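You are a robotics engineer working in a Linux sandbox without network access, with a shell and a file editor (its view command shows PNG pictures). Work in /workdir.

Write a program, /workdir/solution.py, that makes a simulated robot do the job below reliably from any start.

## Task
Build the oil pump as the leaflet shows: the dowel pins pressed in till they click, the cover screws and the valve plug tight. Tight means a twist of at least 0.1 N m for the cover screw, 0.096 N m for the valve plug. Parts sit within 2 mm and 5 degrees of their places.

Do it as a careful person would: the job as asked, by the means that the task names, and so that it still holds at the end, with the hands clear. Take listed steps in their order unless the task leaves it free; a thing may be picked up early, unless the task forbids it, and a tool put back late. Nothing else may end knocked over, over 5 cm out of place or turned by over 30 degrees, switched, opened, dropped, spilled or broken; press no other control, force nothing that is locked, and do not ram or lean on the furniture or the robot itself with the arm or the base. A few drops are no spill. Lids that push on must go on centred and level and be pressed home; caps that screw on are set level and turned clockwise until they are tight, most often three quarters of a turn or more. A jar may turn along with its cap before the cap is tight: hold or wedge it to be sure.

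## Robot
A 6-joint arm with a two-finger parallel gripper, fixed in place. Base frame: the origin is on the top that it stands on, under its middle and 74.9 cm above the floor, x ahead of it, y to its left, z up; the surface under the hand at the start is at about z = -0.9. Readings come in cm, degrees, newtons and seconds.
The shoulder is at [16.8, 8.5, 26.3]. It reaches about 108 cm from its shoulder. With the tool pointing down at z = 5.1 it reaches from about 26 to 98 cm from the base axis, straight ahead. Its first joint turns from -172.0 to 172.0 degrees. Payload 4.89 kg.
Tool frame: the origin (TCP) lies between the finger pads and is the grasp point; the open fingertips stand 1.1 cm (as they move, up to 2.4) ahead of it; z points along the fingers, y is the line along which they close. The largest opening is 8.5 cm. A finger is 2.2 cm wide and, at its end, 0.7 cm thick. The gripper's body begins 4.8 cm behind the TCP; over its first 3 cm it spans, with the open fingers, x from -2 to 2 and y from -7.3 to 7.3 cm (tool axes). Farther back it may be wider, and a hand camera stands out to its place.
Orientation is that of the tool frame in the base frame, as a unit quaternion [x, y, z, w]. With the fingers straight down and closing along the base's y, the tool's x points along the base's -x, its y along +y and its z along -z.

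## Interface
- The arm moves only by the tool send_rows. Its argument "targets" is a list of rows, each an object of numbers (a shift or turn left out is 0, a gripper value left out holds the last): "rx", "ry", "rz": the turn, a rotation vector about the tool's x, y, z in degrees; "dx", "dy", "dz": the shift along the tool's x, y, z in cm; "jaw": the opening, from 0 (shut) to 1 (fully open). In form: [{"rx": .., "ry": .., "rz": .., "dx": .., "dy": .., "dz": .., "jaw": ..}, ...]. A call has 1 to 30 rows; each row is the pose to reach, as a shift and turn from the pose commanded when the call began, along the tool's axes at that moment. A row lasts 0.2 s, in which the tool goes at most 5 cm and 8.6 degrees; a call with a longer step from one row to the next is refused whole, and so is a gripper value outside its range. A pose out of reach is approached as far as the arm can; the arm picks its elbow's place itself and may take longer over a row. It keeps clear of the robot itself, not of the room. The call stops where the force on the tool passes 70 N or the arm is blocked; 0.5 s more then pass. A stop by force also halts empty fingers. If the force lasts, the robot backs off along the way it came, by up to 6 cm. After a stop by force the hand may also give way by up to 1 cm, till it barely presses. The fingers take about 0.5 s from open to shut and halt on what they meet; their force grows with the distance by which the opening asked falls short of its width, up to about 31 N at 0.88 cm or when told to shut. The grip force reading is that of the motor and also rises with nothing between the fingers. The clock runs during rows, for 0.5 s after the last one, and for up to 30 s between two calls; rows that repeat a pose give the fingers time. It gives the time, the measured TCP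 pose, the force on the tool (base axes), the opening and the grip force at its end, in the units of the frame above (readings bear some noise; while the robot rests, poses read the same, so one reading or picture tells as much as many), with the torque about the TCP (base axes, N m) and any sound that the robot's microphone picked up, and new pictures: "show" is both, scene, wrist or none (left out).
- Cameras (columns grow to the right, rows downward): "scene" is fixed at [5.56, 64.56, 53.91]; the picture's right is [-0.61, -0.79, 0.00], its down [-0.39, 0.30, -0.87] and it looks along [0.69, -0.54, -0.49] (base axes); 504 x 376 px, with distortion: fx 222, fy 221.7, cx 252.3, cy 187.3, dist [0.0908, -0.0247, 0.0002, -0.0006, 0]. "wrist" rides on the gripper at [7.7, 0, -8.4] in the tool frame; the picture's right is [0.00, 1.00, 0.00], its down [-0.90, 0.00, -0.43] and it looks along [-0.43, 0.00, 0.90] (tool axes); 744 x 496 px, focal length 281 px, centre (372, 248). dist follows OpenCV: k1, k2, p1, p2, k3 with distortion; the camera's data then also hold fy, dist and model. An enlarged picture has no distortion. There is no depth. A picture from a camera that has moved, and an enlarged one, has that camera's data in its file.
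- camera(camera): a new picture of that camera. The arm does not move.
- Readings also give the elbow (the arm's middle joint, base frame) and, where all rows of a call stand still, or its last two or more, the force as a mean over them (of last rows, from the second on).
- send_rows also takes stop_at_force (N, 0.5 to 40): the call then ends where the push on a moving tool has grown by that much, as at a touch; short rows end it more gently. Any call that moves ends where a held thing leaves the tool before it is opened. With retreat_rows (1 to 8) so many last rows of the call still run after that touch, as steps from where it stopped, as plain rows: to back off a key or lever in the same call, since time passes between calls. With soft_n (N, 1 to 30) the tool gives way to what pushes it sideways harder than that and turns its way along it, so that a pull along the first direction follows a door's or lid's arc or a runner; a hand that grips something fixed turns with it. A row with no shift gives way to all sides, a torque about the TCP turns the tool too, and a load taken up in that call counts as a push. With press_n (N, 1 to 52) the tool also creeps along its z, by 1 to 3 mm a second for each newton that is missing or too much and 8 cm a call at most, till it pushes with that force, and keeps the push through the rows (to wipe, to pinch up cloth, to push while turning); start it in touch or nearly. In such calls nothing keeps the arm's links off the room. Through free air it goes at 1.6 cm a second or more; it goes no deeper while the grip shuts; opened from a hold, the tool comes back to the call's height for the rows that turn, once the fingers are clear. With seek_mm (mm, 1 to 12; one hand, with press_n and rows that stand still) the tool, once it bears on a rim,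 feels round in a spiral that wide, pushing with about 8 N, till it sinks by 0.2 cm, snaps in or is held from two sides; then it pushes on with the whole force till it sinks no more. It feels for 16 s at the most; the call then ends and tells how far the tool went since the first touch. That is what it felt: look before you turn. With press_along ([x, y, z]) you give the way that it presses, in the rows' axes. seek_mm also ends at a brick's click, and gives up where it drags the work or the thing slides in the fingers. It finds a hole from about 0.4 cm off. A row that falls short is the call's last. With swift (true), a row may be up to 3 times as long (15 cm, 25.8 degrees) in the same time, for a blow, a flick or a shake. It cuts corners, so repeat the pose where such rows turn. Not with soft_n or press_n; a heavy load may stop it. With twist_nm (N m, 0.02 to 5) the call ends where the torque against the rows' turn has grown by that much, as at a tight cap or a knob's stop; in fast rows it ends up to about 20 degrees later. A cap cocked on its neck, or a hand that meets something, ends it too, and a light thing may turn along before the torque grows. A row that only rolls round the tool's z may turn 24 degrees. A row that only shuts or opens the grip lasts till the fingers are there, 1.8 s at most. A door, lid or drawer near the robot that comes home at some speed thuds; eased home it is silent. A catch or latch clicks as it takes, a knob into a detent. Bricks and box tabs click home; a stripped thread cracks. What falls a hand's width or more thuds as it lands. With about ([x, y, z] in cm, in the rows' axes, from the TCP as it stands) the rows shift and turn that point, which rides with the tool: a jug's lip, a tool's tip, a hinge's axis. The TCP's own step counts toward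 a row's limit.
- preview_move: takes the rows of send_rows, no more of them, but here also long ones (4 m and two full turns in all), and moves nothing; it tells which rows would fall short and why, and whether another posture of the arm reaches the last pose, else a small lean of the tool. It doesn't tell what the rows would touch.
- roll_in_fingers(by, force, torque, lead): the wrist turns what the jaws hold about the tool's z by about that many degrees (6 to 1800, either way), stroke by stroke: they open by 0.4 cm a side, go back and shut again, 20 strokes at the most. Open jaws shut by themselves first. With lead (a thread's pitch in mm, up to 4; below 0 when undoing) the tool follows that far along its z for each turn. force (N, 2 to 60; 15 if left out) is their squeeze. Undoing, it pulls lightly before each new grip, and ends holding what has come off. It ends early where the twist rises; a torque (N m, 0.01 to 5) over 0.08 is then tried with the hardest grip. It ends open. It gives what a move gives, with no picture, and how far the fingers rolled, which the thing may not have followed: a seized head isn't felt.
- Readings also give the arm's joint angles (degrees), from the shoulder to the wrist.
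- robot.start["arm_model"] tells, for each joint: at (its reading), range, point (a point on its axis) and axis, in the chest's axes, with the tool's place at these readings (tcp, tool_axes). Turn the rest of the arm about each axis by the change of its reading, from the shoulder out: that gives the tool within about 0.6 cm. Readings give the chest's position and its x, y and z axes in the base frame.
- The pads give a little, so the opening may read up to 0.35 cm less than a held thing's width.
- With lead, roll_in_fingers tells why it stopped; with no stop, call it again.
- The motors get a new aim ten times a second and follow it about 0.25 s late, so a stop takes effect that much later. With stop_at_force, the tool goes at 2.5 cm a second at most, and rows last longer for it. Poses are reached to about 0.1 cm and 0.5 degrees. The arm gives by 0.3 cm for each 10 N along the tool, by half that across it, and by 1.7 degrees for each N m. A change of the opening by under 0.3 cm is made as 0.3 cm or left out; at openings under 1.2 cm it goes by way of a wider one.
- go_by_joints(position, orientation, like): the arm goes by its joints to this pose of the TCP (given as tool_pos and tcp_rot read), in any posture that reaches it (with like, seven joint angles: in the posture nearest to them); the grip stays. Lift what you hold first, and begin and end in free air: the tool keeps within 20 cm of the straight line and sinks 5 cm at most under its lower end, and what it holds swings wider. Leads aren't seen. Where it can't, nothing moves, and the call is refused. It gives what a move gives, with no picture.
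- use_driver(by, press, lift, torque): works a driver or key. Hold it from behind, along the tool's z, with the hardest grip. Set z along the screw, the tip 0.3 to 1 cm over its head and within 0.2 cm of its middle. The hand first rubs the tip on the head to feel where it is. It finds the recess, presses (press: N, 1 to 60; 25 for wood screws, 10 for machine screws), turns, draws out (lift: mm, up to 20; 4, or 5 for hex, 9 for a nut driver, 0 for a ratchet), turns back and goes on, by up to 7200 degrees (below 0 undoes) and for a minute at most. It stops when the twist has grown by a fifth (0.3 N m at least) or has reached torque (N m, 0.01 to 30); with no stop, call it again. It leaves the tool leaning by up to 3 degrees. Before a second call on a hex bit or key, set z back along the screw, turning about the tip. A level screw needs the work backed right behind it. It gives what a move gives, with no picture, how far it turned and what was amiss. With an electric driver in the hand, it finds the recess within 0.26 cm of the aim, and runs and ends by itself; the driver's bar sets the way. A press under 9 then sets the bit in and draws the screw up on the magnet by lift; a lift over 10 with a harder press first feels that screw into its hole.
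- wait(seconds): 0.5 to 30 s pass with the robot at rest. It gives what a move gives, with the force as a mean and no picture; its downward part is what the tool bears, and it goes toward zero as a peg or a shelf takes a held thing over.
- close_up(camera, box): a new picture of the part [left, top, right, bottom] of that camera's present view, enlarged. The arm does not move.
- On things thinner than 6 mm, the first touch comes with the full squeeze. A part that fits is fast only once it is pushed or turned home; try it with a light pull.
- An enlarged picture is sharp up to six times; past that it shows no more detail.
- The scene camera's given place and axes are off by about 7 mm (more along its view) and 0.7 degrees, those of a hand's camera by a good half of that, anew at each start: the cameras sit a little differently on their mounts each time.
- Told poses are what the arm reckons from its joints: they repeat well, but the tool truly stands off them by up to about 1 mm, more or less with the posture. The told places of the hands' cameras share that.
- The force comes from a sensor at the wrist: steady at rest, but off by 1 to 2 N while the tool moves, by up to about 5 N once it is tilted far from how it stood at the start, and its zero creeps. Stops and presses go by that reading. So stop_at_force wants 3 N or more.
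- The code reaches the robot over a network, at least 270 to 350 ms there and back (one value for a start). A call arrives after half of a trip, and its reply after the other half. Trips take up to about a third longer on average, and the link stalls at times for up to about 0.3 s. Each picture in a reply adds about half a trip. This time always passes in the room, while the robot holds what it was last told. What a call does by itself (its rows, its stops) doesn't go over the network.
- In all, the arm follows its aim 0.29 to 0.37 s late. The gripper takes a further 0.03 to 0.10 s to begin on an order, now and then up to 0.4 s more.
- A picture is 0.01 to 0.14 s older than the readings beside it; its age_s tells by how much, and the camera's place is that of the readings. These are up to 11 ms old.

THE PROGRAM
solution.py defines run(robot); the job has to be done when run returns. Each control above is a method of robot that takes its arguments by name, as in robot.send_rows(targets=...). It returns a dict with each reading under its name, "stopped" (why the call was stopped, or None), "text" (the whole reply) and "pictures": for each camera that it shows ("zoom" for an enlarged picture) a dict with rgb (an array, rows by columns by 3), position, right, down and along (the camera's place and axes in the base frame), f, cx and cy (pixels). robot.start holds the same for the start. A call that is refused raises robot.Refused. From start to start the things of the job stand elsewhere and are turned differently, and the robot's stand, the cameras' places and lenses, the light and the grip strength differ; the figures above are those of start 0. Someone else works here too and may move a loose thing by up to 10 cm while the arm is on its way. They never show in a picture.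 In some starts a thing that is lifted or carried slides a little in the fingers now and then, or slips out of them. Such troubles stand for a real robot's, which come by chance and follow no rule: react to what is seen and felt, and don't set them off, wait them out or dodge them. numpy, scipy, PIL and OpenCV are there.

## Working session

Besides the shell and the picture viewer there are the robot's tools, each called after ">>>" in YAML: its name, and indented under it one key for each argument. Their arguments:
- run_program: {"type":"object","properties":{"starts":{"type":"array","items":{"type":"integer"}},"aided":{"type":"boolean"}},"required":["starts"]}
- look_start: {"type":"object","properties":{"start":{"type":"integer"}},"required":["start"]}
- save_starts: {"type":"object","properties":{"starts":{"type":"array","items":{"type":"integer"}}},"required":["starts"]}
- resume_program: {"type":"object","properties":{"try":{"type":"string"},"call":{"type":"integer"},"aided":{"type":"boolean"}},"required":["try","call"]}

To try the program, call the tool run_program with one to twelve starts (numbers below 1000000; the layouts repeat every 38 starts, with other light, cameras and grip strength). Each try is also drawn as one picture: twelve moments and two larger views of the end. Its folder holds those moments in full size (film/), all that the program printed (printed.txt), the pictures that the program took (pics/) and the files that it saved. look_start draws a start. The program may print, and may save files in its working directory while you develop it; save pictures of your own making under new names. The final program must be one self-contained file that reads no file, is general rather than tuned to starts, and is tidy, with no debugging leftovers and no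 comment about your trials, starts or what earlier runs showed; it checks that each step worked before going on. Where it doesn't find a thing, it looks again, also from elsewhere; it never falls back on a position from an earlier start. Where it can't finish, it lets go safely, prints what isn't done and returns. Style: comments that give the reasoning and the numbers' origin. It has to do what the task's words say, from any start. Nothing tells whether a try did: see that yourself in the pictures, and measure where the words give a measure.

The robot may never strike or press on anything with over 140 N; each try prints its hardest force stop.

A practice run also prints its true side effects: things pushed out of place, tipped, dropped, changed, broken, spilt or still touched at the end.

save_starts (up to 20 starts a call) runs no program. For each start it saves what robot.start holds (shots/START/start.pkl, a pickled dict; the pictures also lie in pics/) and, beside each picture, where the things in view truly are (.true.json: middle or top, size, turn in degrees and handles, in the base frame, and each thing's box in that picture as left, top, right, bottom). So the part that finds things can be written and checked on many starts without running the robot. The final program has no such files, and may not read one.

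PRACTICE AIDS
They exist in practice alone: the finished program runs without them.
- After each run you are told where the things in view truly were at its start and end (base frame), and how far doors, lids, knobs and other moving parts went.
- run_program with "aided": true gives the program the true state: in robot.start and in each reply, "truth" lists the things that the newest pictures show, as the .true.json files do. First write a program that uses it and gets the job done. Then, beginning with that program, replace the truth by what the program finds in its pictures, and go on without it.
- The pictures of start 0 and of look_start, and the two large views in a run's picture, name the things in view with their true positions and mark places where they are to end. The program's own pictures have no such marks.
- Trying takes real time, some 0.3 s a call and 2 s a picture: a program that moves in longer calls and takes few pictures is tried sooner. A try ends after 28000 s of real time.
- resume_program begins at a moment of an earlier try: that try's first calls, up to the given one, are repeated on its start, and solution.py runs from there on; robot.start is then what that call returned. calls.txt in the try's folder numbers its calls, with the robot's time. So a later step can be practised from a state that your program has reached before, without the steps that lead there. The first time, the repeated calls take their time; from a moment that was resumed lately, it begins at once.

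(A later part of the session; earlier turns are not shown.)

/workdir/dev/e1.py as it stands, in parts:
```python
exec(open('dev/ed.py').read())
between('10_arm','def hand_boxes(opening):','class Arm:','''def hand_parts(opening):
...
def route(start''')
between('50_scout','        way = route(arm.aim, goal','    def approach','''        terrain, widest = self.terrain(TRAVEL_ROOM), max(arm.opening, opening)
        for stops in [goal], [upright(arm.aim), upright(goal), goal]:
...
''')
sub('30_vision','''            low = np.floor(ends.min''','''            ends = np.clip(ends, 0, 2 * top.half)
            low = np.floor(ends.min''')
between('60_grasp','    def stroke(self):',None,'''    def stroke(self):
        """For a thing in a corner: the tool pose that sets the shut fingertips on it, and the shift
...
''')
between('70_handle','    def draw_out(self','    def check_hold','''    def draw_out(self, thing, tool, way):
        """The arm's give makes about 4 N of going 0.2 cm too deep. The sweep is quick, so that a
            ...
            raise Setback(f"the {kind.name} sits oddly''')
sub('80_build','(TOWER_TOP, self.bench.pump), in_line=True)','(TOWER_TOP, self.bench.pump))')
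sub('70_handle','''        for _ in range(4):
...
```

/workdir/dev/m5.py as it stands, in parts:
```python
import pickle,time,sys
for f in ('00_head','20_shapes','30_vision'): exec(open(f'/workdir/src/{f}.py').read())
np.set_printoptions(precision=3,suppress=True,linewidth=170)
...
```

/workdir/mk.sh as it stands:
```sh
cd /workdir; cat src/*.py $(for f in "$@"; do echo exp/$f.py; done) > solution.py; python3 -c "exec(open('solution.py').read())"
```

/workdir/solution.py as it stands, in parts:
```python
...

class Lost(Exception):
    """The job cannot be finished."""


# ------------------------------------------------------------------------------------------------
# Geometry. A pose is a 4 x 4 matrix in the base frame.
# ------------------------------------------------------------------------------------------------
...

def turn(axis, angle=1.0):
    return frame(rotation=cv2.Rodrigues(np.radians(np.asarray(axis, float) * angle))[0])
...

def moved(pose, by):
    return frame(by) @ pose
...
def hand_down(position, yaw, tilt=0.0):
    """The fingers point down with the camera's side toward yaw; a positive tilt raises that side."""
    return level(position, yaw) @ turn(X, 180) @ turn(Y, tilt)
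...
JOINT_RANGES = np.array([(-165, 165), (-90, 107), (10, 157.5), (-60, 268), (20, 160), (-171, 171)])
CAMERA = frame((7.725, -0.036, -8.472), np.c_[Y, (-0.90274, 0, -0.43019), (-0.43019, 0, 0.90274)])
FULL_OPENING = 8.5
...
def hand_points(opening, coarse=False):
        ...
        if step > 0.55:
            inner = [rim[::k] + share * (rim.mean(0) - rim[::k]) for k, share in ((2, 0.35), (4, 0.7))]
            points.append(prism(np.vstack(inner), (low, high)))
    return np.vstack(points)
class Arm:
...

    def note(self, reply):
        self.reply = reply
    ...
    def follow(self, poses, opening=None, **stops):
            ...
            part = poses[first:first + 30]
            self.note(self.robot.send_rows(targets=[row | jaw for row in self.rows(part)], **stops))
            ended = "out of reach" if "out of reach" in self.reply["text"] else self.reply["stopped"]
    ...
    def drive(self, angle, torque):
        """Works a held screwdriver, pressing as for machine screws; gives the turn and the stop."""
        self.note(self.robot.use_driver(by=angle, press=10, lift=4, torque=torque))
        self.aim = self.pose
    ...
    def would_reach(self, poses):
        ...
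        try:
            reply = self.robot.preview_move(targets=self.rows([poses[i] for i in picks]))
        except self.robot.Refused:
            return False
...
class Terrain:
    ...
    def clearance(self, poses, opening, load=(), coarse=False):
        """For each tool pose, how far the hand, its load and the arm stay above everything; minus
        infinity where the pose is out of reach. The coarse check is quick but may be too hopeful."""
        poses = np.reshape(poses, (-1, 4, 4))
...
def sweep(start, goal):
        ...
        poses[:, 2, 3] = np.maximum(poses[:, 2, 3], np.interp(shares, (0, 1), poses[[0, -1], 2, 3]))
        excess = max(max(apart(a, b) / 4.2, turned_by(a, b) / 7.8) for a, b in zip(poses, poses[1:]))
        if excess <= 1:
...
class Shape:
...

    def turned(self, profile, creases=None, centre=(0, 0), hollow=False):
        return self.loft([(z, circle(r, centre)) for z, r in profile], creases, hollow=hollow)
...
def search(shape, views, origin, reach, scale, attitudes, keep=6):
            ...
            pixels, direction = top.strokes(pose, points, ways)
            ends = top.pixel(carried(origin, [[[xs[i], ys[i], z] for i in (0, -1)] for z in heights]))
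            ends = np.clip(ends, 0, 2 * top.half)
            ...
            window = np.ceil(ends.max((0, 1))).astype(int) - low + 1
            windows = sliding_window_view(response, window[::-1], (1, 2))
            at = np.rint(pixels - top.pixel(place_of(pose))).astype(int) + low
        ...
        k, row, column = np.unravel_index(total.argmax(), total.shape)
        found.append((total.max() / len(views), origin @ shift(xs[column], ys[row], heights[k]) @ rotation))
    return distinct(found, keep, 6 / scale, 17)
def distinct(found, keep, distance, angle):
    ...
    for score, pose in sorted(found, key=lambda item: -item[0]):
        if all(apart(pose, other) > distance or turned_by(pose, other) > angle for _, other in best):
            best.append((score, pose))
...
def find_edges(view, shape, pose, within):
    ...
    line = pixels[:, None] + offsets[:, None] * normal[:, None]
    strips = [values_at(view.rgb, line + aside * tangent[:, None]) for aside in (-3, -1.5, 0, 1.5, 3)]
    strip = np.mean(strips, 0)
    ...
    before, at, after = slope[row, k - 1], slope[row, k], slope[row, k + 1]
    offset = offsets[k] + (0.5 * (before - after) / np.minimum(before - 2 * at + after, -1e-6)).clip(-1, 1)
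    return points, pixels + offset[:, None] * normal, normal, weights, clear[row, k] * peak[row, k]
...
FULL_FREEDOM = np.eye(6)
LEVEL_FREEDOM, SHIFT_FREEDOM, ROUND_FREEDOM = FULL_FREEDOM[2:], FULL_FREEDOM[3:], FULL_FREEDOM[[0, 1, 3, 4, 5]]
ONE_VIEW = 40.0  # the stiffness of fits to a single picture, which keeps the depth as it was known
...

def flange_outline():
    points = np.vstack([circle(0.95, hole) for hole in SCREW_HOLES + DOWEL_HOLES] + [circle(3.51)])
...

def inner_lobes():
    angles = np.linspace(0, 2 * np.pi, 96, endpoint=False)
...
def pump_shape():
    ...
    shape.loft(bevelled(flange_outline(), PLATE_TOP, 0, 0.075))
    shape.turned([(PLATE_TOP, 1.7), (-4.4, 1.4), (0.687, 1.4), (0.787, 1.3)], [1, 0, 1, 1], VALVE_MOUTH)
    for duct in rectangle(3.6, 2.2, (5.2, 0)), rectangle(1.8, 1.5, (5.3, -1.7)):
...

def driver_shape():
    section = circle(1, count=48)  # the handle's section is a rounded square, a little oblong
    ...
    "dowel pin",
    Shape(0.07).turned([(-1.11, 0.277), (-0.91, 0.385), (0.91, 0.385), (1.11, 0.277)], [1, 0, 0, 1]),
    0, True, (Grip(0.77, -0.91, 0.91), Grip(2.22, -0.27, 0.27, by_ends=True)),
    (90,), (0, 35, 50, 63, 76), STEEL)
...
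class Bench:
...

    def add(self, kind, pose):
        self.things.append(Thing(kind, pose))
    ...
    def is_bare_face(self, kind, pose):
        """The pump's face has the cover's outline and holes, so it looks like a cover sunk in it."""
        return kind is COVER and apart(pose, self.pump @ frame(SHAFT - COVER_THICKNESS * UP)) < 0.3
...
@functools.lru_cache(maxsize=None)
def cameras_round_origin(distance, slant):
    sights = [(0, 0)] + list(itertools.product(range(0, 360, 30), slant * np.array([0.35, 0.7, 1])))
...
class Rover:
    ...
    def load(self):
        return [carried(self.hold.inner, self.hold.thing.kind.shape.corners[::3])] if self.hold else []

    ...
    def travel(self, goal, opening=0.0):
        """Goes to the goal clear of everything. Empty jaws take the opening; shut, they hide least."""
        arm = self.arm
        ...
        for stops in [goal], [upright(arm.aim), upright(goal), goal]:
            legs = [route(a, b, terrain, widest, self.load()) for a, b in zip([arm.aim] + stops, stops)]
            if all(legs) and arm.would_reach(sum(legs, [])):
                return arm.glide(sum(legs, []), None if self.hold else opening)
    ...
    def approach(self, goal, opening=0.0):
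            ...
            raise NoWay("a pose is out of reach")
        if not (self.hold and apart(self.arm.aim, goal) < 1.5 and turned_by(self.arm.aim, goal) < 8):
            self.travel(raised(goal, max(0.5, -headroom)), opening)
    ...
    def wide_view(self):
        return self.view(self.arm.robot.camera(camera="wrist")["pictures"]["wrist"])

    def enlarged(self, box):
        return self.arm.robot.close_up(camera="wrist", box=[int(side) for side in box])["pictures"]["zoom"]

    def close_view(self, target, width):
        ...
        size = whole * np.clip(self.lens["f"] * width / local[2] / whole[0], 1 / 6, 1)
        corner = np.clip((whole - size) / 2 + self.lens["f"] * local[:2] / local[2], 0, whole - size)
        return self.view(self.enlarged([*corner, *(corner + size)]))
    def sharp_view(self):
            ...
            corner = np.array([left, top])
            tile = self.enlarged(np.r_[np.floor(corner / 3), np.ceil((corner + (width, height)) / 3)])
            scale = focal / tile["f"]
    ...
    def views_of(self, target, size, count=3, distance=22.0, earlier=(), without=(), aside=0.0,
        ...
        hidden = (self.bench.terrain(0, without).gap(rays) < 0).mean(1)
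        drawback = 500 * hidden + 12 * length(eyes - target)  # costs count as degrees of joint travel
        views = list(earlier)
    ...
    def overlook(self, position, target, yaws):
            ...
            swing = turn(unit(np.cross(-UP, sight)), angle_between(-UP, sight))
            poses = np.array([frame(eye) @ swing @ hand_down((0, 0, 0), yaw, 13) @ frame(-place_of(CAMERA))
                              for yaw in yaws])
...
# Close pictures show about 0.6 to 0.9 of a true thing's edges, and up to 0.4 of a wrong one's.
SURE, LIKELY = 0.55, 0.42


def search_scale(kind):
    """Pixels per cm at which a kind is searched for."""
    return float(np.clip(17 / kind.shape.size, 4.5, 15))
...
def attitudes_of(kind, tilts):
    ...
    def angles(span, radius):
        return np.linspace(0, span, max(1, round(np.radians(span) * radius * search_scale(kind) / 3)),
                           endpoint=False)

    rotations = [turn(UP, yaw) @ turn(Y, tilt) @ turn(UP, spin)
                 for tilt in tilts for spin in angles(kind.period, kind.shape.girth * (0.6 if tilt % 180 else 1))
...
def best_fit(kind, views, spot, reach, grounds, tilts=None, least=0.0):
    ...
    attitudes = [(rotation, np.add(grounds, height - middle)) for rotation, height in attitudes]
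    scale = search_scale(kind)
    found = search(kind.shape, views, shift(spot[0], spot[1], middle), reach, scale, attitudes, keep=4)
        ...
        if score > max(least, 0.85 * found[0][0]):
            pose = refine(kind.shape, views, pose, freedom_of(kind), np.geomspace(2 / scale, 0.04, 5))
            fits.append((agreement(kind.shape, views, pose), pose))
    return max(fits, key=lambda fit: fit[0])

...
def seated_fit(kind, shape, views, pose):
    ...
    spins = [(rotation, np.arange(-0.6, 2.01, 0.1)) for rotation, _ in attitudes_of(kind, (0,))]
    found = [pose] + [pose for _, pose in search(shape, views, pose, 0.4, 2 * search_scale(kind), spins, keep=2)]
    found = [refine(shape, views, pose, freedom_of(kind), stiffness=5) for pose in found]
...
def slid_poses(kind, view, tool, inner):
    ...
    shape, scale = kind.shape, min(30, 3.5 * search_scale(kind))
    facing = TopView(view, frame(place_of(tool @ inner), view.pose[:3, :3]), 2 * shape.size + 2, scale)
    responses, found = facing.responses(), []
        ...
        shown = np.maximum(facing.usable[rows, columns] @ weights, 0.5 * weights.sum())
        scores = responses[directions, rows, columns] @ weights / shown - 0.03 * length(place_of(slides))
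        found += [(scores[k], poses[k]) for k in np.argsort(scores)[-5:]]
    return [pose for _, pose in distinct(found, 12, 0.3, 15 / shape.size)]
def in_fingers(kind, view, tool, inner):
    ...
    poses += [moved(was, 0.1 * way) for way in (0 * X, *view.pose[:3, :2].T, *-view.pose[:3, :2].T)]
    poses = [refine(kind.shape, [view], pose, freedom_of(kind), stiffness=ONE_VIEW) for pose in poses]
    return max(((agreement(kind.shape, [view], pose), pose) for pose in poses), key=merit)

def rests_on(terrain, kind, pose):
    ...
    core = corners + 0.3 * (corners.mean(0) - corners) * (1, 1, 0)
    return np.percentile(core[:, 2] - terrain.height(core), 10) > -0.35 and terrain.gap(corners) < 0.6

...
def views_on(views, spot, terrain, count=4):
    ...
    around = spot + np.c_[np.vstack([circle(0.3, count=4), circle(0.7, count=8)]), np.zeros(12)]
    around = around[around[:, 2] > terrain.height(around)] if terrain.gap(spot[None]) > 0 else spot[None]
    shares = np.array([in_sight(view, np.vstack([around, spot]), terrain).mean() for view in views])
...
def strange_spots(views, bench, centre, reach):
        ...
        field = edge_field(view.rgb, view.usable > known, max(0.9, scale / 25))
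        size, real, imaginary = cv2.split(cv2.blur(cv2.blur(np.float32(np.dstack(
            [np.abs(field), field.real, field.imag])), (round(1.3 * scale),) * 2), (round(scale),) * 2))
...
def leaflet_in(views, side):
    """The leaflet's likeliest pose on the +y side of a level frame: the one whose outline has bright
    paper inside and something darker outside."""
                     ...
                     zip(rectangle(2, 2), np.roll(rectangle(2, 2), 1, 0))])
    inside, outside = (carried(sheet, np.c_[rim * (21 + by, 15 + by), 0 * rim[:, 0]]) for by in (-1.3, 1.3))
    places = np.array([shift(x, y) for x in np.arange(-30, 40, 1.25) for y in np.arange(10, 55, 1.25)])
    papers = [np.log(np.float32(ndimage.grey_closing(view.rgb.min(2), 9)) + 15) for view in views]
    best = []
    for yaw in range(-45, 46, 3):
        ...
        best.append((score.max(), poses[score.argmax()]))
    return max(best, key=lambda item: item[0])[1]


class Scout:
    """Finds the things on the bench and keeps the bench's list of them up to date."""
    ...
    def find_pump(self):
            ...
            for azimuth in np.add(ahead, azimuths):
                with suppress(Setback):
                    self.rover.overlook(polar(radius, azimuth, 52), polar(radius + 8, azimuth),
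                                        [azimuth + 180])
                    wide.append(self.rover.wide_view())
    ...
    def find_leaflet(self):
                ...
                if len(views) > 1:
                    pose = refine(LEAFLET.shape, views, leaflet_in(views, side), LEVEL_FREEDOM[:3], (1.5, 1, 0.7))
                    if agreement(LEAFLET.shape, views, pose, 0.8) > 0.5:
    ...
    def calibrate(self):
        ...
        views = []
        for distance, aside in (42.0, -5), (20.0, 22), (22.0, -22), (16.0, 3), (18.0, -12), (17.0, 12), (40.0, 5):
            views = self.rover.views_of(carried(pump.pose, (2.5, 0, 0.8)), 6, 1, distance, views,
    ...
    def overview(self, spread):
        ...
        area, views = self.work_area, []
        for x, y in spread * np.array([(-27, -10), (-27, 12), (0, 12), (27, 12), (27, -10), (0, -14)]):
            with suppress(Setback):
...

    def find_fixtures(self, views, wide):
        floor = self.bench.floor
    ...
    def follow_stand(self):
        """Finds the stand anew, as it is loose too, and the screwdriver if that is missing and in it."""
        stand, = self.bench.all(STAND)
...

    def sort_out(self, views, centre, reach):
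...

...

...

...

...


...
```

```bash
cd /workdir && cat >> dev/ed.py <<'E'

def line(name,prefix,new,n=1):
    """replace n lines from the unique line starting with prefix; n=0 inserts after that line (+4 indent if it ends with ':')"""
    p=f'/workdir/src/{name}.py'; L=open(p).read().split('\n')
    k=[i for i,l in enumerate(L) if l.strip().startswith(prefix)]
    if len(k)!=1: print('FAIL',name,prefix,len(k)); return
    k=k[0]; ind=L[k][:len(L[k])-len(L[k].lstrip())]
    if n==0:
        while not L[k].rstrip().endswith(':'): k+=1
        ind+='    '; k+=1
    if n==-1: n=0
    L[k:k+n]=[ind+l if l else '' for l in new.split('\n')]
    open(p,'w').write('\n'.join(L))
E
cat > /tmp/e.py <<'E'
exec(open('dev/ed.py').read())
F='00_head'
line(F,'"""The fingers point down with','"""Fingers down, with the camera\'s side toward yaw; a positive tilt raises that side."""')
line(F,'def turn(axis','"""A turn about an axis; without an angle, by the axis\' length as in a rotation vector."""',0)
line(F,'def moved(pose','"""The pose shifted along the base\'s axes."""',0)
F='10_arm'
line(F,'CAMERA = frame(','# The hand camera in the tool frame, as its pictures tell it, and the gripper\'s sizes.',-1)
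line(F,'inner = [rim[::k]','''inner = [rim[::k] + share * (rim.mean(0) - rim[::k])
         for k, share in ((2, 0.35), (4, 0.7))]''')
line(F,'def note(self, reply)','''def call(self, control, **arguments):
    try:
        return getattr(self.robot, control)(**arguments)
    except self.robot.Refused as refusal:
        raise NoWay(f"{control} was refused: {refusal}") from refusal
''',-1)
line(F,'self.note(self.robot.send_rows(','''rows = [row | jaw for row in self.rows(part)]
self.note(self.call("send_rows", targets=rows, **stops))
fell_short = "out of reach" in self.reply["text"]
ended = "out of reach" if fell_short else self.reply["stopped"]
self.aim = self.pose if ended else part[-1]''',3)
sub(F,'self.robot.use_driver(by=','self.call("use_driver", by=')
sub(F,'''self.robot.preview_move(targets=self.rows([poses[i] for i in picks]))
        except self.robot.Refused:''','''self.call("preview_move", targets=self.rows([poses[i] for i in picks]))
        except NoWay:''')
line(F,'infinity where the pose is out','infinity where the pose is out of reach. The coarse check is quick, but too hopeful."""')
line(F,'excess = max(max(apart','''excess = max(max(apart(a, b) / 4.2, turned_by(a, b) / 7.8)  # a little under a row's limits
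             for a, b in zip(poses, poses[1:]))''')
F='20_shapes'
line(F,'def turned(self, profile','"""Adds a round body with a profile of (z, radius)."""',0)
F='30_vision'
line(F,'ends = top.pixel(carried(origin','''ends = [[[xs[i], ys[i], z] for i in (0, -1)] for z in heights]
ends = np.clip(top.pixel(carried(origin, ends)), 0, 2 * top.half)''',2)
line(F,'windows = sliding_window_view','# Each edge point adds its own window of the responses: that scores all shifts at once.',-1)
line(F,'found.append((total.max()','''pose = origin @ shift(xs[column], ys[row], heights[k]) @ rotation
found.append((total.max() / len(views), pose))''')
line(F,'if all(apart(pose, other) > distance','if all(apart(pose, kept) > distance or turned_by(pose, kept) > angle for _, kept in best):')
line(F,'strips = [values_at(','''strips = [values_at(view.rgb, line + 1.5 * aside * tangent[:, None]) for aside in range(-2, 3)]
strip, sideways = np.mean(strips, 0), (strips[4] + strips[3] - strips[1] - strips[0]) / 9
# An edge is clear where the change across it outweighs the grain and the change along it.
slope = length(ndimage.gaussian_filter1d(strip, 1.1, axis=1, order=1))
askew = length(ndimage.gaussian_filter1d(sideways, 1.1, axis=1))
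grain = 2.5 * np.percentile(slope, 15).clip(0, 0.6) + 0.012 * (strip.mean(2) + 25)
clear = slope ** 2 / (slope ** 2 + grain ** 2 + 4 * askew ** 2)
peak = (slope >= np.roll(slope, 1, 1)) & (slope > np.roll(slope, -1, 1))
peak &= np.abs(offsets) <= span + 0.5''',7)
line(F,'offset = offsets[k] + (0.5','''vertex = 0.5 * (before - after) / np.minimum(before - 2 * at + after, -1e-6)  # of a parabola
offset = offsets[k] + vertex.clip(-1, 1)''')
line(F,'LEVEL_FREEDOM, SHIFT_FREEDOM','''LEVEL_FREEDOM = FULL_FREEDOM[2:]
SHIFT_FREEDOM = FULL_FREEDOM[3:]
ROUND_FREEDOM = FULL_FREEDOM[[0, 1, 3, 4, 5]]''')
F='40_things'
line(F,'shape.turned([(PLATE_TOP, 1.7)','''tower = [(PLATE_TOP, 1.7), (-4.4, 1.4), (0.687, 1.4), (0.787, 1.3)]
shape.turned(tower, [1, 0, 1, 1], VALVE_MOUTH)''')
line(F,'Shape(0.07).turned([(-1.11, 0.277)','''Shape(0.07).turned([(-1.11, 0.277), (-0.91, 0.385), (0.91, 0.385), (1.11, 0.277)],
                   [1, 0, 0, 1]),''')
line(F,'"""The pump\'s face has the cover','"""The pump\'s face, with the cover\'s outline and holes, looks like a cover sunk in it."""')
line(F,'def flange_outline','"""The pump\'s face and the cover: straight sides between round bosses at the holes."""',0)
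line(F,'def inner_lobes','"""The inner rotor\'s four lobes, as the first terms of a Fourier series."""',0)
line(F,'def driver_shape','"""The origin is near the handle\'s collar, and the tip points down."""',0)
F='50_scout'
line(F,'def cameras_round_origin','"""Camera poses that face the origin from up to slant off the plumb line, in all rolls."""',0)
line(F,'return [carried(self.hold.inner','''hold = self.hold
return [carried(hold.inner, hold.thing.kind.shape.corners[::3])] if hold else []''')
line(F,'"""Goes to the goal clear of','"""Goes there clear of everything. Empty jaws take the opening; shut, they hide least."""')
line(F,'legs = [route(a, b','''legs = [route(a, b, terrain, widest, self.load())
        for a, b in zip([arm.aim] + stops, stops)]''')
line(F,'if not (self.hold and apart(self.arm.aim','''nearly_there = apart(self.arm.aim, goal) < 1.5 and turned_by(self.arm.aim, goal) < 8
if not (self.hold and nearly_there):''')
sub(F,'self.arm.robot.camera(camera=','self.arm.call("camera", camera=')
line(F,'return self.arm.robot.close_up(','''reply = self.arm.call("close_up", camera="wrist", box=[int(side) for side in box])
return reply["pictures"]["zoom"]''')
line(F,'corner = np.clip((whole - size)','''corner = (whole - size) / 2 + self.lens["f"] * local[:2] / local[2]
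corner = np.clip(corner, 0, whole - size)''')
line(F,'tile = self.enlarged(np.r_','''box = np.r_[np.floor(corner / 3), np.ceil((corner + (width, height)) / 3)]
tile = self.enlarged(box)''')
line(F,'drawback = 500 * hidden','drawback = 500 * hidden + 12 * length(eyes - target)  # as degrees of joint travel')
line(F,'poses = np.array([frame(eye) @ swing','''hands = np.array([hand_down((0, 0, 0), yaw, 13) for yaw in yaws])
poses = frame(eye) @ swing @ hands @ frame(-place_of(CAMERA))''',2)
F='52_match'
line(F,'return np.linspace(0, span, max(1','''count = round(np.radians(span) * radius * search_scale(kind) / 3)
return np.linspace(0, span, max(1, count), endpoint=False)''',2)
line(F,'rotations = [turn(UP, yaw) @ turn(Y, tilt)','''shape, rotations = kind.shape, []
for tilt in tilts:
    spins = angles(kind.period, shape.girth * (0.6 if tilt % 180 else 1))
    yaws = angles(0 if tilt % 180 == 0 else 180 if kind.flips and tilt == 90 else 360,
                  shape.size)
    rotations += [turn(UP, yaw) @ turn(Y, tilt) @ turn(UP, spin)
                  for spin in spins for yaw in yaws]
return [(rotation, -carried(rotation, shape.corners)[:, 2].min()) for rotation in rotations]''',5)
line(F,'scale = search_scale(kind)','''scale, origin = search_scale(kind), shift(spot[0], spot[1], middle)
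found = search(kind.shape, views, origin, reach, scale, attitudes, keep=4)
fits, ranges = [(0.0, found[0][1])], np.geomspace(2 / scale, 0.04, 5)''',3)
line(F,'pose = refine(kind.shape, views, pose, freedom_of(kind), np.geom','pose = refine(kind.shape, views, pose, freedom_of(kind), ranges)')
line(F,'found = [pose] + [pose for','''found = search(shape, views, pose, 0.4, 2 * search_scale(kind), spins, keep=2)
poses = [refine(shape, views, start, freedom_of(kind), stiffness=5)
         for start in (pose, *(start for _, start in found))]
return best_of((agreement(shape, views, pose), pose) for pose in poses)''',3)
line(F,'def search_scale(kind)','''def best_of(fits):
    return max(fits, key=lambda fit: fit[0])

''',-1)
line(F,'"""Pixels per cm at which a kind','"""Pixels per cm at which a kind is searched for: it is then some 35 pixels across."""')
line(F,'facing = TopView(view','''plane = frame(place_of(tool @ inner), view.pose[:3, :3])
facing = TopView(view, plane, 2 * shape.size + 2, scale)''')
line(F,'scores = responses[directions','''scores = responses[directions, rows, columns] @ weights / shown
scores = scores - 0.03 * length(place_of(slides))''')
line(F,'poses = [refine(kind.shape, [view], pose, freedom_of','''poses = [refine(kind.shape, [view], pose, freedom_of(kind), stiffness=ONE_VIEW)
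         for pose in poses]''')
line(F,'return np.percentile(core[:, 2]','''sunk = -np.percentile(core[:, 2] - terrain.height(core), 10)
return sunk < 0.35 and terrain.gap(corners) < 0.6''')
line(F,'around = around[around[:, 2]','''in_the_open = terrain.gap(spot[None]) > 0
around = around[around[:, 2] > terrain.height(around)] if in_the_open else spot[None]''')
line(F,'size, real, imaginary = cv2.split','''# Over a window of a small part's size, edges of one direction add up; others cancel out.
layers = np.float32(np.dstack([np.abs(field), field.real, field.imag]))
for window in 1.3, 1.0:
    layers = cv2.blur(layers, (round(window * scale),) * 2)
size, real, imaginary = cv2.split(layers)''',2)
F='55_survey'
line(F,'"""The leaflet\'s likeliest pose','''"""The leaflet's likeliest pose on the +y side of a level frame: the one whose outline, 42 by
30 cm, has bright paper inside and something darker outside."""''',2)
line(F,'inside, outside = (carried','''inside, outside = (carried(sheet, np.c_[rim * (21 + by, 15 + by), 0 * rim[:, 0]])
                   for by in (-1.3, 1.3))
places = np.array([shift(x, y) for x in np.arange(-30, 40, 1.25)
                   for y in np.arange(10, 55, 1.25)])''',2)
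line(F,'pose = refine(LEAFLET.shape','''pose = leaflet_in(views, side)
pose = refine(LEAFLET.shape, views, pose, LEVEL_FREEDOM[:3], (1.5, 1, 0.7))''')
line(F,'for distance, aside in (42.0','for distance, aside in zip((42, 20, 22, 16, 18, 17, 40), (-5, 22, -22, 3, -12, 12, 5)):')
line(F,'for x, y in spread * np.array','''stations = np.array([(-27, -10), (-27, 12), (0, 12), (27, 12), (27, -10), (0, -14)])
for x, y in spread * stations:
    position, target = carried(area, [(x, y, 44), (0.7 * x, y * (1 - 1 / spread), 0)])
    with suppress(Setback):
        self.rover.overlook(position, target, heading(area[:3, 1]) + np.array([0, 180]))''',4)
line(F,'def find_fixtures(self','"""Finds the two blocks, the screwdriver in its stand, and the grease tub."""',0)
line(F,'"""Finds the stand anew','"""Finds the stand anew, as it is loose too, and the screwdriver if that was missing."""')
line(F,'merit, pose = best_fit(kind, views, spot, reach or','''within = reach or kind.shape.size + 0.2
merit, pose = best_fit(kind, views, spot, within, grounds, tilts, FAINT)''')
sub('52_match','''SURE, LIKELY = 0.55, 0.42''','''# Bare wood and the bench's stains stay under FAINT.
SURE, LIKELY, FAINT = 0.55, 0.42, 0.25''')
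between(F,'    def sort_out(self','    def look_round(self','''    def guess_at(self, views, centre, reach):
        """What each strange spot may be, the surest first. A spot that looks like nothing is given
        the size of the inner rotor, the largest of the slim parts."""
        terrain, merits = self.bench.terrain(0), {}
        for spot in strange_spots(views, self.bench, centre, reach):
            likely = [guess for guess in merits if merits[guess] > LIKELY]
            if len(merits) == 40 or is_under(spot, likely):
                continue
            if len(best := views_on(views, spot, terrain)) > 1:
                merit, kind, pose = self.recognise(self.missing(), best, spot, None, terrain)
                guess = Thing(kind, pose) if merit > FAINT else Thing(INNER_ROTOR, frame(spot))
                merits[guess] = merit
        return sorted(merits, key=merits.get, reverse=True)

    def sort_out(self, views, centre, reach):
        """Takes a close look at whatever the views show that may be a missing part."""
        in_vain = []
        for guess in self.guess_at(views, centre, reach):
            spot = place_of(guess.pose)
            if not self.missing() or len(in_vain) == 7:
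                break
            if is_under(spot, self.bench.things) or any(length(spot - p) < 1.5 for p in in_vain):
                continue
            with suppress(Setback):
                if not self.examine(spot, guess.kind.shape.size):
                    in_vain.append(spot)

    def examine(self, spot, size):
        """Looks at a spot from close by; gives the missing part that is there, if any."""
        views, terrain = self.rover.views_of(spot, size + 0.5), self.bench.terrain(0)
        fits = [self.recognise(self.missing(), views, spot, None, terrain)]
        if fits[0][0] < SURE:
            fits.append(self.recognise(self.missing(), views, spot, None, terrain, odd=True))
        merit, kind, pose = best_of(fits)
        return self.bench.add(kind, pose) if merit > LIKELY else None

''')
line(F,'class Scout:','''def is_under(spot, things):
    """Whether a loose part among the things accounts for the spot."""
    return any(thing.covers(spot, 0.4) for thing in things if thing.kind.grips and not thing.fitted)

''',-1)
line(F,'looks += [(self.examine, carried','''looks += [(self.examine, carried(pump, (*corner, PLATE_TOP + 0.6)), 1.5)
          for corner in DUCT_CORNERS]''')
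F='60_grasp'
line(F,'profile = np.unique(np.c_[length','''corners = kind.shape.corners
profile = np.unique(np.c_[length(corners[:, :2]), corners[:, 2]].round(1), axis=0)''')
line(F,'tool = shift(x, 0, z) @ turn(Y, side','''tips = shift(x, 0, z) @ turn(Y, side * lean) @ turn(X, 180)
tool = tips @ shift(z=-fingertip(grip.width))''')
line(F,'tools = np.array([hand_down(place_of(pose), heading(-axis','''yaw = heading(-axis_of(pose))
tools = np.array([hand_down(place_of(pose), yaw + off, 55) for off in (-15, 15)])''')
line(F,'merit = (0.6 * comfort(tools) - 2','''downward = -2 * axis_of(tools)[..., 2] - 0.5 * axis_of(tools @ CAMERA)[..., 2]
shallow = (short + 0.1).clip(0, 9) / (seat.shortfall + 0.1)
return np.where(possible, 0.6 * comfort(tools) + downward - 1.5 * shallow, -np.inf)''',3)
line(F,'pose = level(place_of(pose), heading(axis_of','''axis = axis_of(pose)
pose = level(place_of(pose), heading(axis)) @ turn(Y, angle_between(axis, UP))''')
line(F,'self.ends = [moved(pose','''flips = (0, 180) if thing.kind.flips else (0,)
self.ends = [moved(pose, -self.error) @ turn(X, flip) for flip in flips]''')
line(F,'free = free[terrain.clearance(tools[free], max(1.3','''opening = opening_for(width, slack)
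free = free[terrain.clearance(tools[free], opening, shut, coarse) > FLOOR_GAP]''')
sub(F,'max(1.3, grip.width + ROOMS[rooms[choice]][1])','opening_for(grip.width, ROOMS[rooms[choice]][1])')
sub(F,'max(1.3, grip.width + slack)','opening_for(grip.width, slack)')
sub('70_handle','max(1.3, arm.opening + RELEASE_SLACK)','opening_for(arm.opening, RELEASE_SLACK)')
line(F,'def inside_pad(tool','''def opening_for(width, slack):
    """An opening under 1.2 cm is avoided, as the jaws would go there by way of a wider one."""
    return max(1.3, width + slack)

''',-1)
line(F,'"""The (merit, tool pose, Hold) of the best','''"""The (merit, tool pose, Hold) of the best grasp on a grip; if a seat is given, of the best
that serves there too. The arrays run over the ends, the spins and the ways to hold."""''',2)
line(F,'ease[turns] = np.minimum(','''checked = ease_of_seating(seated[turns], seat, self.bare, grip.width)
ease[turns] = np.minimum(ease[turns], checked)''')
line(F,'def anyhow(self','"""The (tool pose, Hold) of any firm grasp, to lay the thing down in a better place."""',0)
line(F,'skew = np.abs(np.degrees(np.arcsin','''skew = np.degrees(np.arcsin(np.abs(tools[:, :3, 1] @ axis_of(pose))))
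skew = 90 - skew if grip.by_ends else skew''')
line(F,'held = np.outer(np.interp(along','''along = np.interp(along, (-1, 1), (grip.low, grip.high)) * (not grip.by_ends)''')
line(F,'tools[:, :3, 3] = carried(pose, held)','''held = carried(pose, np.outer(along, UP))
tools[:, :3, 3] = held - np.einsum("kij,kj->ki", tools[:, :3, :3], on_pad)''')
line(F,'return moved(tool, self.error), Hold(self.thing, width','''hold = Hold(self.thing, width, inverse(tool) @ pose, opening)
return moved(tool, self.error), hold''')
line(F,'outward. They have no more friction','''outward. They have no more friction on it than the ground has and cannot drag it. So a lying
thing is rolled, fast enough to roll on, and a standing one is tipped by its outer rim."""''',2)
line(F,'sweeps = [[np.ptp(skin','''height = np.ptp(skin[:, 2])
sweeps = [[height * (axis_of(turn(Y, tilt)) - UP) for tilt in range(0, end, 8)]''')
line(F,'yaws, leans, overlaps = heading(axis)','''yaws = heading(axis) + np.array([90, 270])
leans, overlaps = (0, 4, 8, 14), (0.25, 0.4, 0.7, 1.1)''')
line(F,'strokes.append((gains[yaw]','''merit *= gains[yaw] * (1 + comfort(tool)) * length(ways[-1])
strokes.append((merit, path))''')
F='70_handle'
line(F,'SECOND_TRIES = ((','''SECOND_TRIES = ((0.13, 0, 1.5), (-0.13, 0, -1.5), (0, 0.13, -3), (0, -0.13, 3),
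                (0.27, 0, 0), (-0.27, 0, 0))
WIDTH_ERROR = 0.3  # the pads give, so the opening reads up to this much off a held thing's width''')
sub(F,'abs(arm.opening - hold.width) > 0.3','abs(arm.opening - hold.width) > WIDTH_ERROR')
sub(F,'self.rover.hold.width) > 0.3','self.rover.hold.width) > WIDTH_ERROR')
line(F,'self.scout, self.rover, self.bench, self.arm =','''self.scout, self.rover, self.bench = scout, scout.rover, scout.bench
self.arm = scout.rover.arm''')
line(F,'"""Ends holding a thing of the kind','''"""Ends holding a thing of the kind in a way that serves at the seat. A thing that cannot be
taken so where it lies is first brought into the open."""''')
line(F,'"""Lowers the open fingers round','''"""Lowers the open fingers round a thing, and gives the tool pose as corrected by a last
look from just above. If that look fails again and again, the thing is merely hidden."""''',2)
line(F,'"""The arm\'s give makes about 4 N','"""Strokes a thing out of a corner. By the arm\'s give, 0.2 cm too deep is a light press."""')
line(F,'for other in sorted(self.bench.all(*WANTED)','''others = {other: apart(other.pose, thing.pose) for other in self.bench.all(*WANTED)}
for other in sorted(others, key=others.get):
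    if other is thing or other.fitted or other.kind is DRIVER or others[other] > 9:''',2)
line(F,'"""Measures anew how the thing sits','"""Measures how the thing sits in the fingers; gives the picture of what lies beyond."""')
line(F,'cost = min(min(abs(slant - rest)','''slants = (slant, 180 - slant) if kind.flips else (slant,)
cost = min(abs(way - rest) + 8 * (rest > 0) for way in slants for rest in kind.tilts)
height = -carried(pose, kind.shape.corners)[:, 2].min()
attitudes.append((cost + 0.05 * abs(tilt), tilt, height))''',3)
line(F,'tools = np.array([hand_down(spot + height','tools = hands_round(spot + height * UP, tilt)')
line(F,'tools = np.array([hand_down(point +','tools = hands_round(point + (fingertip(0) + 0.6) * UP)')
line('80_build','tools = np.array([hand_down(place, yaw) for','tools = hands_round(place)')
line(F,'class Handler:','''def hands_round(position, tilt=0.0):
    return np.array([hand_down(position, yaw, tilt) for yaw in range(0, 360, 15)])

''',-1)
line(F,'ways = np.nan_to_num(np.abs(joints_for(tools)','''ways = np.nan_to_num(np.abs(joints_for(tools) - joints_for(self.arm.aim)))
return tools[np.argsort(ways.max(-1, initial=0) / 1000 - comfort(tools))]''',2)
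line(F,'poses = np.array([seat.pose @ turn(UP, yaw)','''yaws = np.arange(0, 360, hold.thing.kind.period or 12)
poses = np.array([seat.pose @ turn(UP, yaw) for yaw in yaws])
lenient = replace(seat, shortfall=seat.shortfall + 0.1)  # no grasp is quite as planned''',2)
line(F,'merits = ease_of_seating(tools, lenient','''merits = ease_of_seating(tools, lenient, terrain, hold.width)
merits += 0.3 * alike(tools, self.arm.pose)''')
line(F,'touched = arm.feel(moved(tool, np.clip','''deepest = moved(tool, np.clip(-room, -0.15, seat.shortfall) * UP)
touched = arm.feel(deepest, seat.force)''')
line(F,'"""Frees the hand after a setback','"""Frees the hand after a setback. What has fallen is first looked for right below."""')
line(F,'def put_down(self','"""The screwdriver goes into its stand, anything else onto the bench."""',0)
F='80_build'
line(F,'own frame; infinity if it is not seen','''own frame; infinity if it is not seen there. Deep in a bore, it shows only from above."""''')
line(F,'views = self.rover.views_of(top, shape.size','''slant = min(40, round(heading((depth, 0.25))))
views = self.rover.views_of(top, shape.size, without=[part], slant=slant)''')
line(F,'"""It fills its pocket','"""It fills its pocket, so the fingers stay above the face and it slides the last 1 cm."""')
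line(F,'"""Its four lobes mesh','"""Its four lobes mesh with the outer rotor\'s five, so it is turned 5/4 as far as that."""')
line(F,'"""The pin is stood in its hole','"""The pin is stood in its hole, taken anew from above, and pushed till it clicks."""')
line(F,'pin = self.put(DOWEL, Seat(','''seat = Seat(started, entry=0.56, shortfall=0.15, mark=(PUMP_FACE, self.bench.pump))
pin = self.put(DOWEL, seat, started, sunk_to=0.0, tolerance=0.35)''')
line(F,'for force in 15, 28, 40:','for force in 15, 28, 40:  # a push fit takes up to 45 N; a stop overshoots by a few')
line(F,'"""The jaws keep the pin upright','''"""The jaws keep the pin upright, but slip on it at about 20 N. Their tips begin 0.85 cm
over the pump's face and stop short of it."""''',2)
line(F,'tool = self.handler.reach_round(pin,','''tool = self.handler.by_ease(tools[room >= room.max() - 0.1])[0]
tool = self.handler.reach_round(pin, tool, 2.0)''')
line(F,'def fit_cover(self','"""It is held by its knob, and goes first over the rotor\'s shaft and then over the pins."""',0)
line(F,'self.put(COVER, Seat(','''seat = Seat(home, entry=1.55, shortfall=0.15, mark=(PUMP_FACE, self.bench.pump), force=8)
self.put(COVER, seat, home, sunk_to=0.1).fitted = True''')
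line(F,'seat = Seat(home @ shift(z=1.1)','''seat = Seat(home @ shift(z=1.1), entry=1.35, shortfall=0.7,
            mark=(PUMP_FACE, self.bench.pump), force=6)
self.put(OUTER_ROTOR, seat, home, sunk_to=1.0).fitted = True''',2)
line(F,'seat = Seat(home, 4.05','''seat = Seat(home, entry=4.05, shortfall=1.0, mark=(PUMP_FACE, self.bench.pump), force=6)
self.put(INNER_ROTOR, seat, home, sunk_to=1.0).fitted = True''',2)
line(F,'def set_screw(self','"""The screw is stood in the cover\'s hole, where it rests on the start of its thread."""',0)
line(F,'seat = Seat(started, 1.11','''cover = COVER.shape, self.bench.pose_of(COVER)
seat = Seat(started, entry=1.11, shortfall=0.4, mark=cover)
self.put(SCREW, seat, started, sunk_to=0.3, tolerance=0.25).fitted = True''',2)
line(F,'screws = [min(self.bench.all(SCREW)','''homes = [self.on_pump(hole, SCREW_HOME) for hole in SCREW_HOLES]
screws = [self.bench.nearest(SCREW, home) for home in homes]''',2)
sub(F,'''        for screw, hole in zip(screws, SCREW_HOLES):
            if self.stands_proud(screw, self.on_pump(hole, SCREW_HOME), 0.6)''','''        for screw, home in zip(screws, homes):
            if self.stands_proud(screw, home, 0.6)''')
line('40_things','def add(self, kind, pose)','''def nearest(self, kind, pose):
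    return min(self.all(kind), key=lambda thing: apart(thing.pose, pose))
''',-1)
line(F,'head = max(place_of(screw.pose','''middle = max(place_of(screw.pose - self.bench.pump)[2], SCREW_HOME)
over_head = middle + SCREW.shape.corners[:, 2].max() + 0.6  # use_driver wants 0.3 to 1
seat = Seat(self.on_cover(hole, over_head + DRIVER_TIP), entry=0.0, shortfall=0.0,
            mark=(COVER.shape, self.bench.pose_of(COVER)), in_line=True)''',3)
line(F,'seat = Seat(at_mouth @','''tower = TOWER_TOP, self.bench.pump
seat = Seat(at_mouth @ shift(z=-1.2), entry=1.2, shortfall=0.5, mark=tower)
self.put(kind, seat, self.on_pump(VALVE_MOUTH, z), sunk_to=0.9, tolerance=0.6).fitted = True''',2)
line(F,'def fit_plug(self','"""The plug is set level on its thread, and taken anew by its flats to be turned."""',0)
line(F,'seat = Seat(started, 0.3, 0.1','''seat = Seat(started, entry=0.3, shortfall=0.1, mark=(TOWER_TOP, self.bench.pump))
plug = self.put(PLUG, seat, started, sunk_to=-0.2, tolerance=0.2)''',2)
line(F,'its flange. The hand follows','its flange. The hand follows the thread down; each stroke begins at a roll of about -90."""')
line(F,'tools = np.array([hand_down(place, heading(plug','''corner = heading(plug.pose[:3, 0])
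tools = np.array([hand_down(place, corner + yaw) for yaw in range(0, 360, 60)])''')
between(F,'        if self.arm.squeezes:\n            with suppress(Setback):\n                self.arm.feel','            with suppress(Setback):\n                self.handler.let_go()','''        if self.arm.squeezes:
            height = place_of(self.arm.aim)[2] - self.bench.floor
            with suppress(Setback):
                self.arm.feel(moved(self.arm.aim, -height * UP), 4, step=0.5)
''')
sub(F,'''            except (Setback, self.arm.robot.Refused) as setback:
                print(f"{name}: {setback}")
                self.handler.recover()''','''            except MISHAPS as mishap:
                print(f"{name}: {mishap}")
                self.handler.recover()''')
line('00_head','class Lost(Exception)','''class Lost(Exception):
    """The job cannot be finished."""


# What is worth another try: a fit to pictures that show nothing useful can fail outright.
MISHAPS = Setback, ValueError, cv2.error''',2)
sub('70_handle','''                with suppress(Setback):
                    arm.lift(3)
                    put_down()''','''                with suppress(*MISHAPS):
                    arm.lift(3)
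                    put_down()''')
import re,glob
for f in glob.glob('src/*.py'):
    s=open(f).read()
    if 'def best_of' in s: s=s.replace('def best_of(fits):\n    return max(fits, key=lambda fit: fit[0])','@@@')
    s=s.replace('max(fits, key=lambda fit: fit[0])','best_of(fits)').replace('max(best, key=lambda item: item[0])','best_of(best)')
    s=s.replace('max(((agreement(kind.shape, [view], pose), pose) for pose in poses), key=merit)','max(((agreement(kind.shape, [view], pose), pose) for pose in poses), key=merit)')
    s=s.replace('@@@','def best_of(fits):\n    return max(fits, key=lambda fit: fit[0])')
    open(f,'w').write(s)
E
python3 /tmp/e.py; awk 'length>100 {print FILENAME":"FNR": "$0}' src/*.py; bash mk.sh; python3 -c "import solution"; grep -n "robot\.\|press_n" solution.py; sed -i 's/except (Setback,s.arm.robot.Refused) as e: log(.SETBACK.,str(e)\[:110\]); raise/except MISHAPS as e: log("SETBACK",str(e)[:110],"" if isinstance(e,Setback) else "CRASH"+__import__("traceback").format_exc()[-900:]); raise/' exp/dbg2.py; grep -n MISHAPS exp/dbg2.py
```

```text
158:# The lengths are those of robot.start["arm_model"]. The ranges keep a few degrees inside the true
277:        self.note(robot.start)
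283:        except self.robot.Refused as refusal:
1164:        self.lens = arm.robot.start["pictures"]["wrist"]
9:        except MISHAPS as e: log("SETBACK",str(e)[:110],"" if isinstance(e,Setback) else "CRASH"+__import__("traceback").format_exc()[-900:]); raise
```

```bash
cd /workdir && cat > dev/lint.py <<'E'
import ast,symtable,builtins,re,collections
s=open('/workdir/solution.py').read(); top=symtable.symtable(s,'s','exec'); G={x.get_name() for x in top.get_symbols() if x.is_assigned() or x.is_imported()}
def walk(t):
    for x in t.get_symbols():
        n=x.get_name()
        if x.is_global() and x.is_referenced() and n not in G and not hasattr(builtins,n): print('undefined',n,t.get_name())
    for c in t.get_children(): walk(c)
walk(top)
T=ast.parse(s); cnt=collections.Counter(re.findall(r'\w+',s))
for n in G:
    if cnt[n]<2: print('unused global',n)
for f in ast.walk(T):
    if isinstance(f,ast.FunctionDef):
        if cnt[f.name]<2: print('unused def',f.name)
        st={n.id for n in ast.walk(f) if isinstance(n,ast.Name) and isinstance(n.ctx,ast.Store)}|{a.arg for a in f.args.args}; ld={n.id for n in ast.walk(f) if isinstance(n,ast.Name) and isinstance(n.ctx,ast.Load)}
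        if st-ld-{'_','self'}: print('unused local',f.name,st-ld-{'_','self'})
        if f.end_lineno-f.lineno>38: print('long',f.name,f.end_lineno-f.lineno)
E
python3 dev/lint.py; wc -l solution.py; bash mk.sh dbg dbg2; python3 dev/q3.py 042_start426:0778_sort; python3 dev/h6.py 043_start403 | tail -3; python3 dev/p3.py 043_start402:0654_locate | tail -3; rm -rf runs/042*/pics runs/043*/pics runs/044*/pics; python3 -c "
import random; random.seed(5); L=list(range(38)); random.shuffle(L); print([38*random.randrange(30,2000)+l for l in L])"
```

```text
unused def on_level
long best 41
long stroke 44
2598 solution.py
042_start426:0778_sort 4 1 [(0.49, 'relief plunger', [4.6, -3.5, -4.2])]
403 740  plunger [-0.03 -0.08 -0.  ] [ 0. -0.  0.] 0.78 | was [-0.02 -0.08 -0.01] [ 0. -0.  0.] 0.78 0.5
403 775 f spring [ 0.02 -0.07 -0.01] [-2.  0. -0.] 0.64 | was [ 0.02 -0.07 -0.01] [-2. -0. -0.] 0.6 0.5
403 811 lve plug [ 0.01 -0.03 -0.01] [-1. -0. -0.] 0.75 | was [ 0.01 -0.03 -0.01] [-1. -0. -0.] 0.75 0.8
[75874, 14059, 69044, 14064, 23655, 25563, 75971, 16626, 43102, 69346, 53886, 49839, 17086, 15299, 74380, 54907, 16462, 70693, 30938, 24358, 2837, 29240, 33432, 14039, 73960, 12471, 21692, 6205, 26973, 24591, 64780, 48073, 46755, 1397, 47501, 53917, 56224, 27452]Traceback (most recent call last):
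  File "/workdir/dev/p3.py", line 25, in <module>
    print(a,d['kind'],plan(B,th))
                      ~~~~^^^^^^
  File "/workdir/dev/p3.py", line 15, in plan
    t=time.time(); P=Planner(B.rover,th); g=P.for_seat(seat_for(B,th.kind)); how='seat'
                                                       ~~~~~~~~^^^^^^^^^^^
  File "/workdir/dev/p3.py", line 12, in seat_for
    {OUTER_ROTOR:B.fit_outer_rotor,INNER_ROTOR:B.fit_inner_rotor,DOWEL:lambda:B.fit_dowel(DOWEL_HOLES[0]),COVER:B.fit_cover,PLUNGER:lambda:B.fit_in_bore(PLUNGER,0),SPRING:lambda:B.fit_in_bore(SPRING,0),PLUG:B.fit_plug}[kind]()
    ~~~~~~~~~~~~~~~~~~~~~~~~~~~~~~~~~~~~~~~~~~~~~~~~~~~~~~~~~~~~~~~~~~~~~~~~~~~~~~~~~~~~~~~~~~~~~~~~~~~~~~~~~~~~~~~~~~~~~~~~~~~~~~~~~~~~~~~~~~~~~~~~~~~~~~~~~~~~~~~~~~~~~~~~~~~~~~~~~~~~~~~~~~~~~~~~~~~~~~~~~~~~~~~~~~~~~~~~~~~~^^
  File "/workdir/dev/p3.py", line 12, in <lambda>
    {OUTER_ROTOR:B.fit_outer_rotor,INNER_ROTOR:B.fit_inner_rotor,DOWEL:lambda:B.fit_dowel(DOWEL_HOLES[0]),COVER:B.fit_cover,PLUNGER:lambda:B.fit_in_bore(PLUNGER,0),SPRING:lambda:B.fit_in_bore(SPRING,0),PLUG:B.fit_plug}[kind]()
                                                                              ~~~~~~~~~~~^^^^^^^^^^^^^^^^
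  File "/workdir/src/80_build.py", line 117, in fit_dowel
    pin = self.put(DOWEL, seat, started, sunk_to=0.0, tolerance=0.35)
TypeError: seat_for.<locals>.put() got an unexpected keyword argument 'sunk_to'
```

```bash
cd /workdir && sed -i 's/def put(\(.*\)\*a):/def put(\1*a,**kw):/' dev/p3.py; grep -n "def put" dev/p3.py; cat > /tmp/e.py <<'E'
exec(open('dev/ed.py').read())
between('30_vision','    def ray(self, pixel)','    def scale_at(self','')
E
grep -n "\.ray(" src/*.py; python3 /tmp/e.py; bash mk.sh; python3 dev/lint.py; python3 dev/p3.py 043_start402:0654_locate 043_start402:0578_locate | tail -3; bash mk.sh dbg dbg2
```

```text
7:    def put(k,seat,*a,**kw): B.seat=seat; raise Stop
src/30_vision.py:50:        ray = self.ray(pixel)
long best 41
long stroke 44
043_start402:0654_locate dowel pin stroke lean4 thing in tool [ 0.   -0.4   2.82] way [-0.11  2.5   0.  ] 2.0s
043_start402:0578_locate dowel pin stroke lean14 thing in tool [-0.84  0.4   2.86] way [-0.13  2.5   0.  ] 1.8s
```

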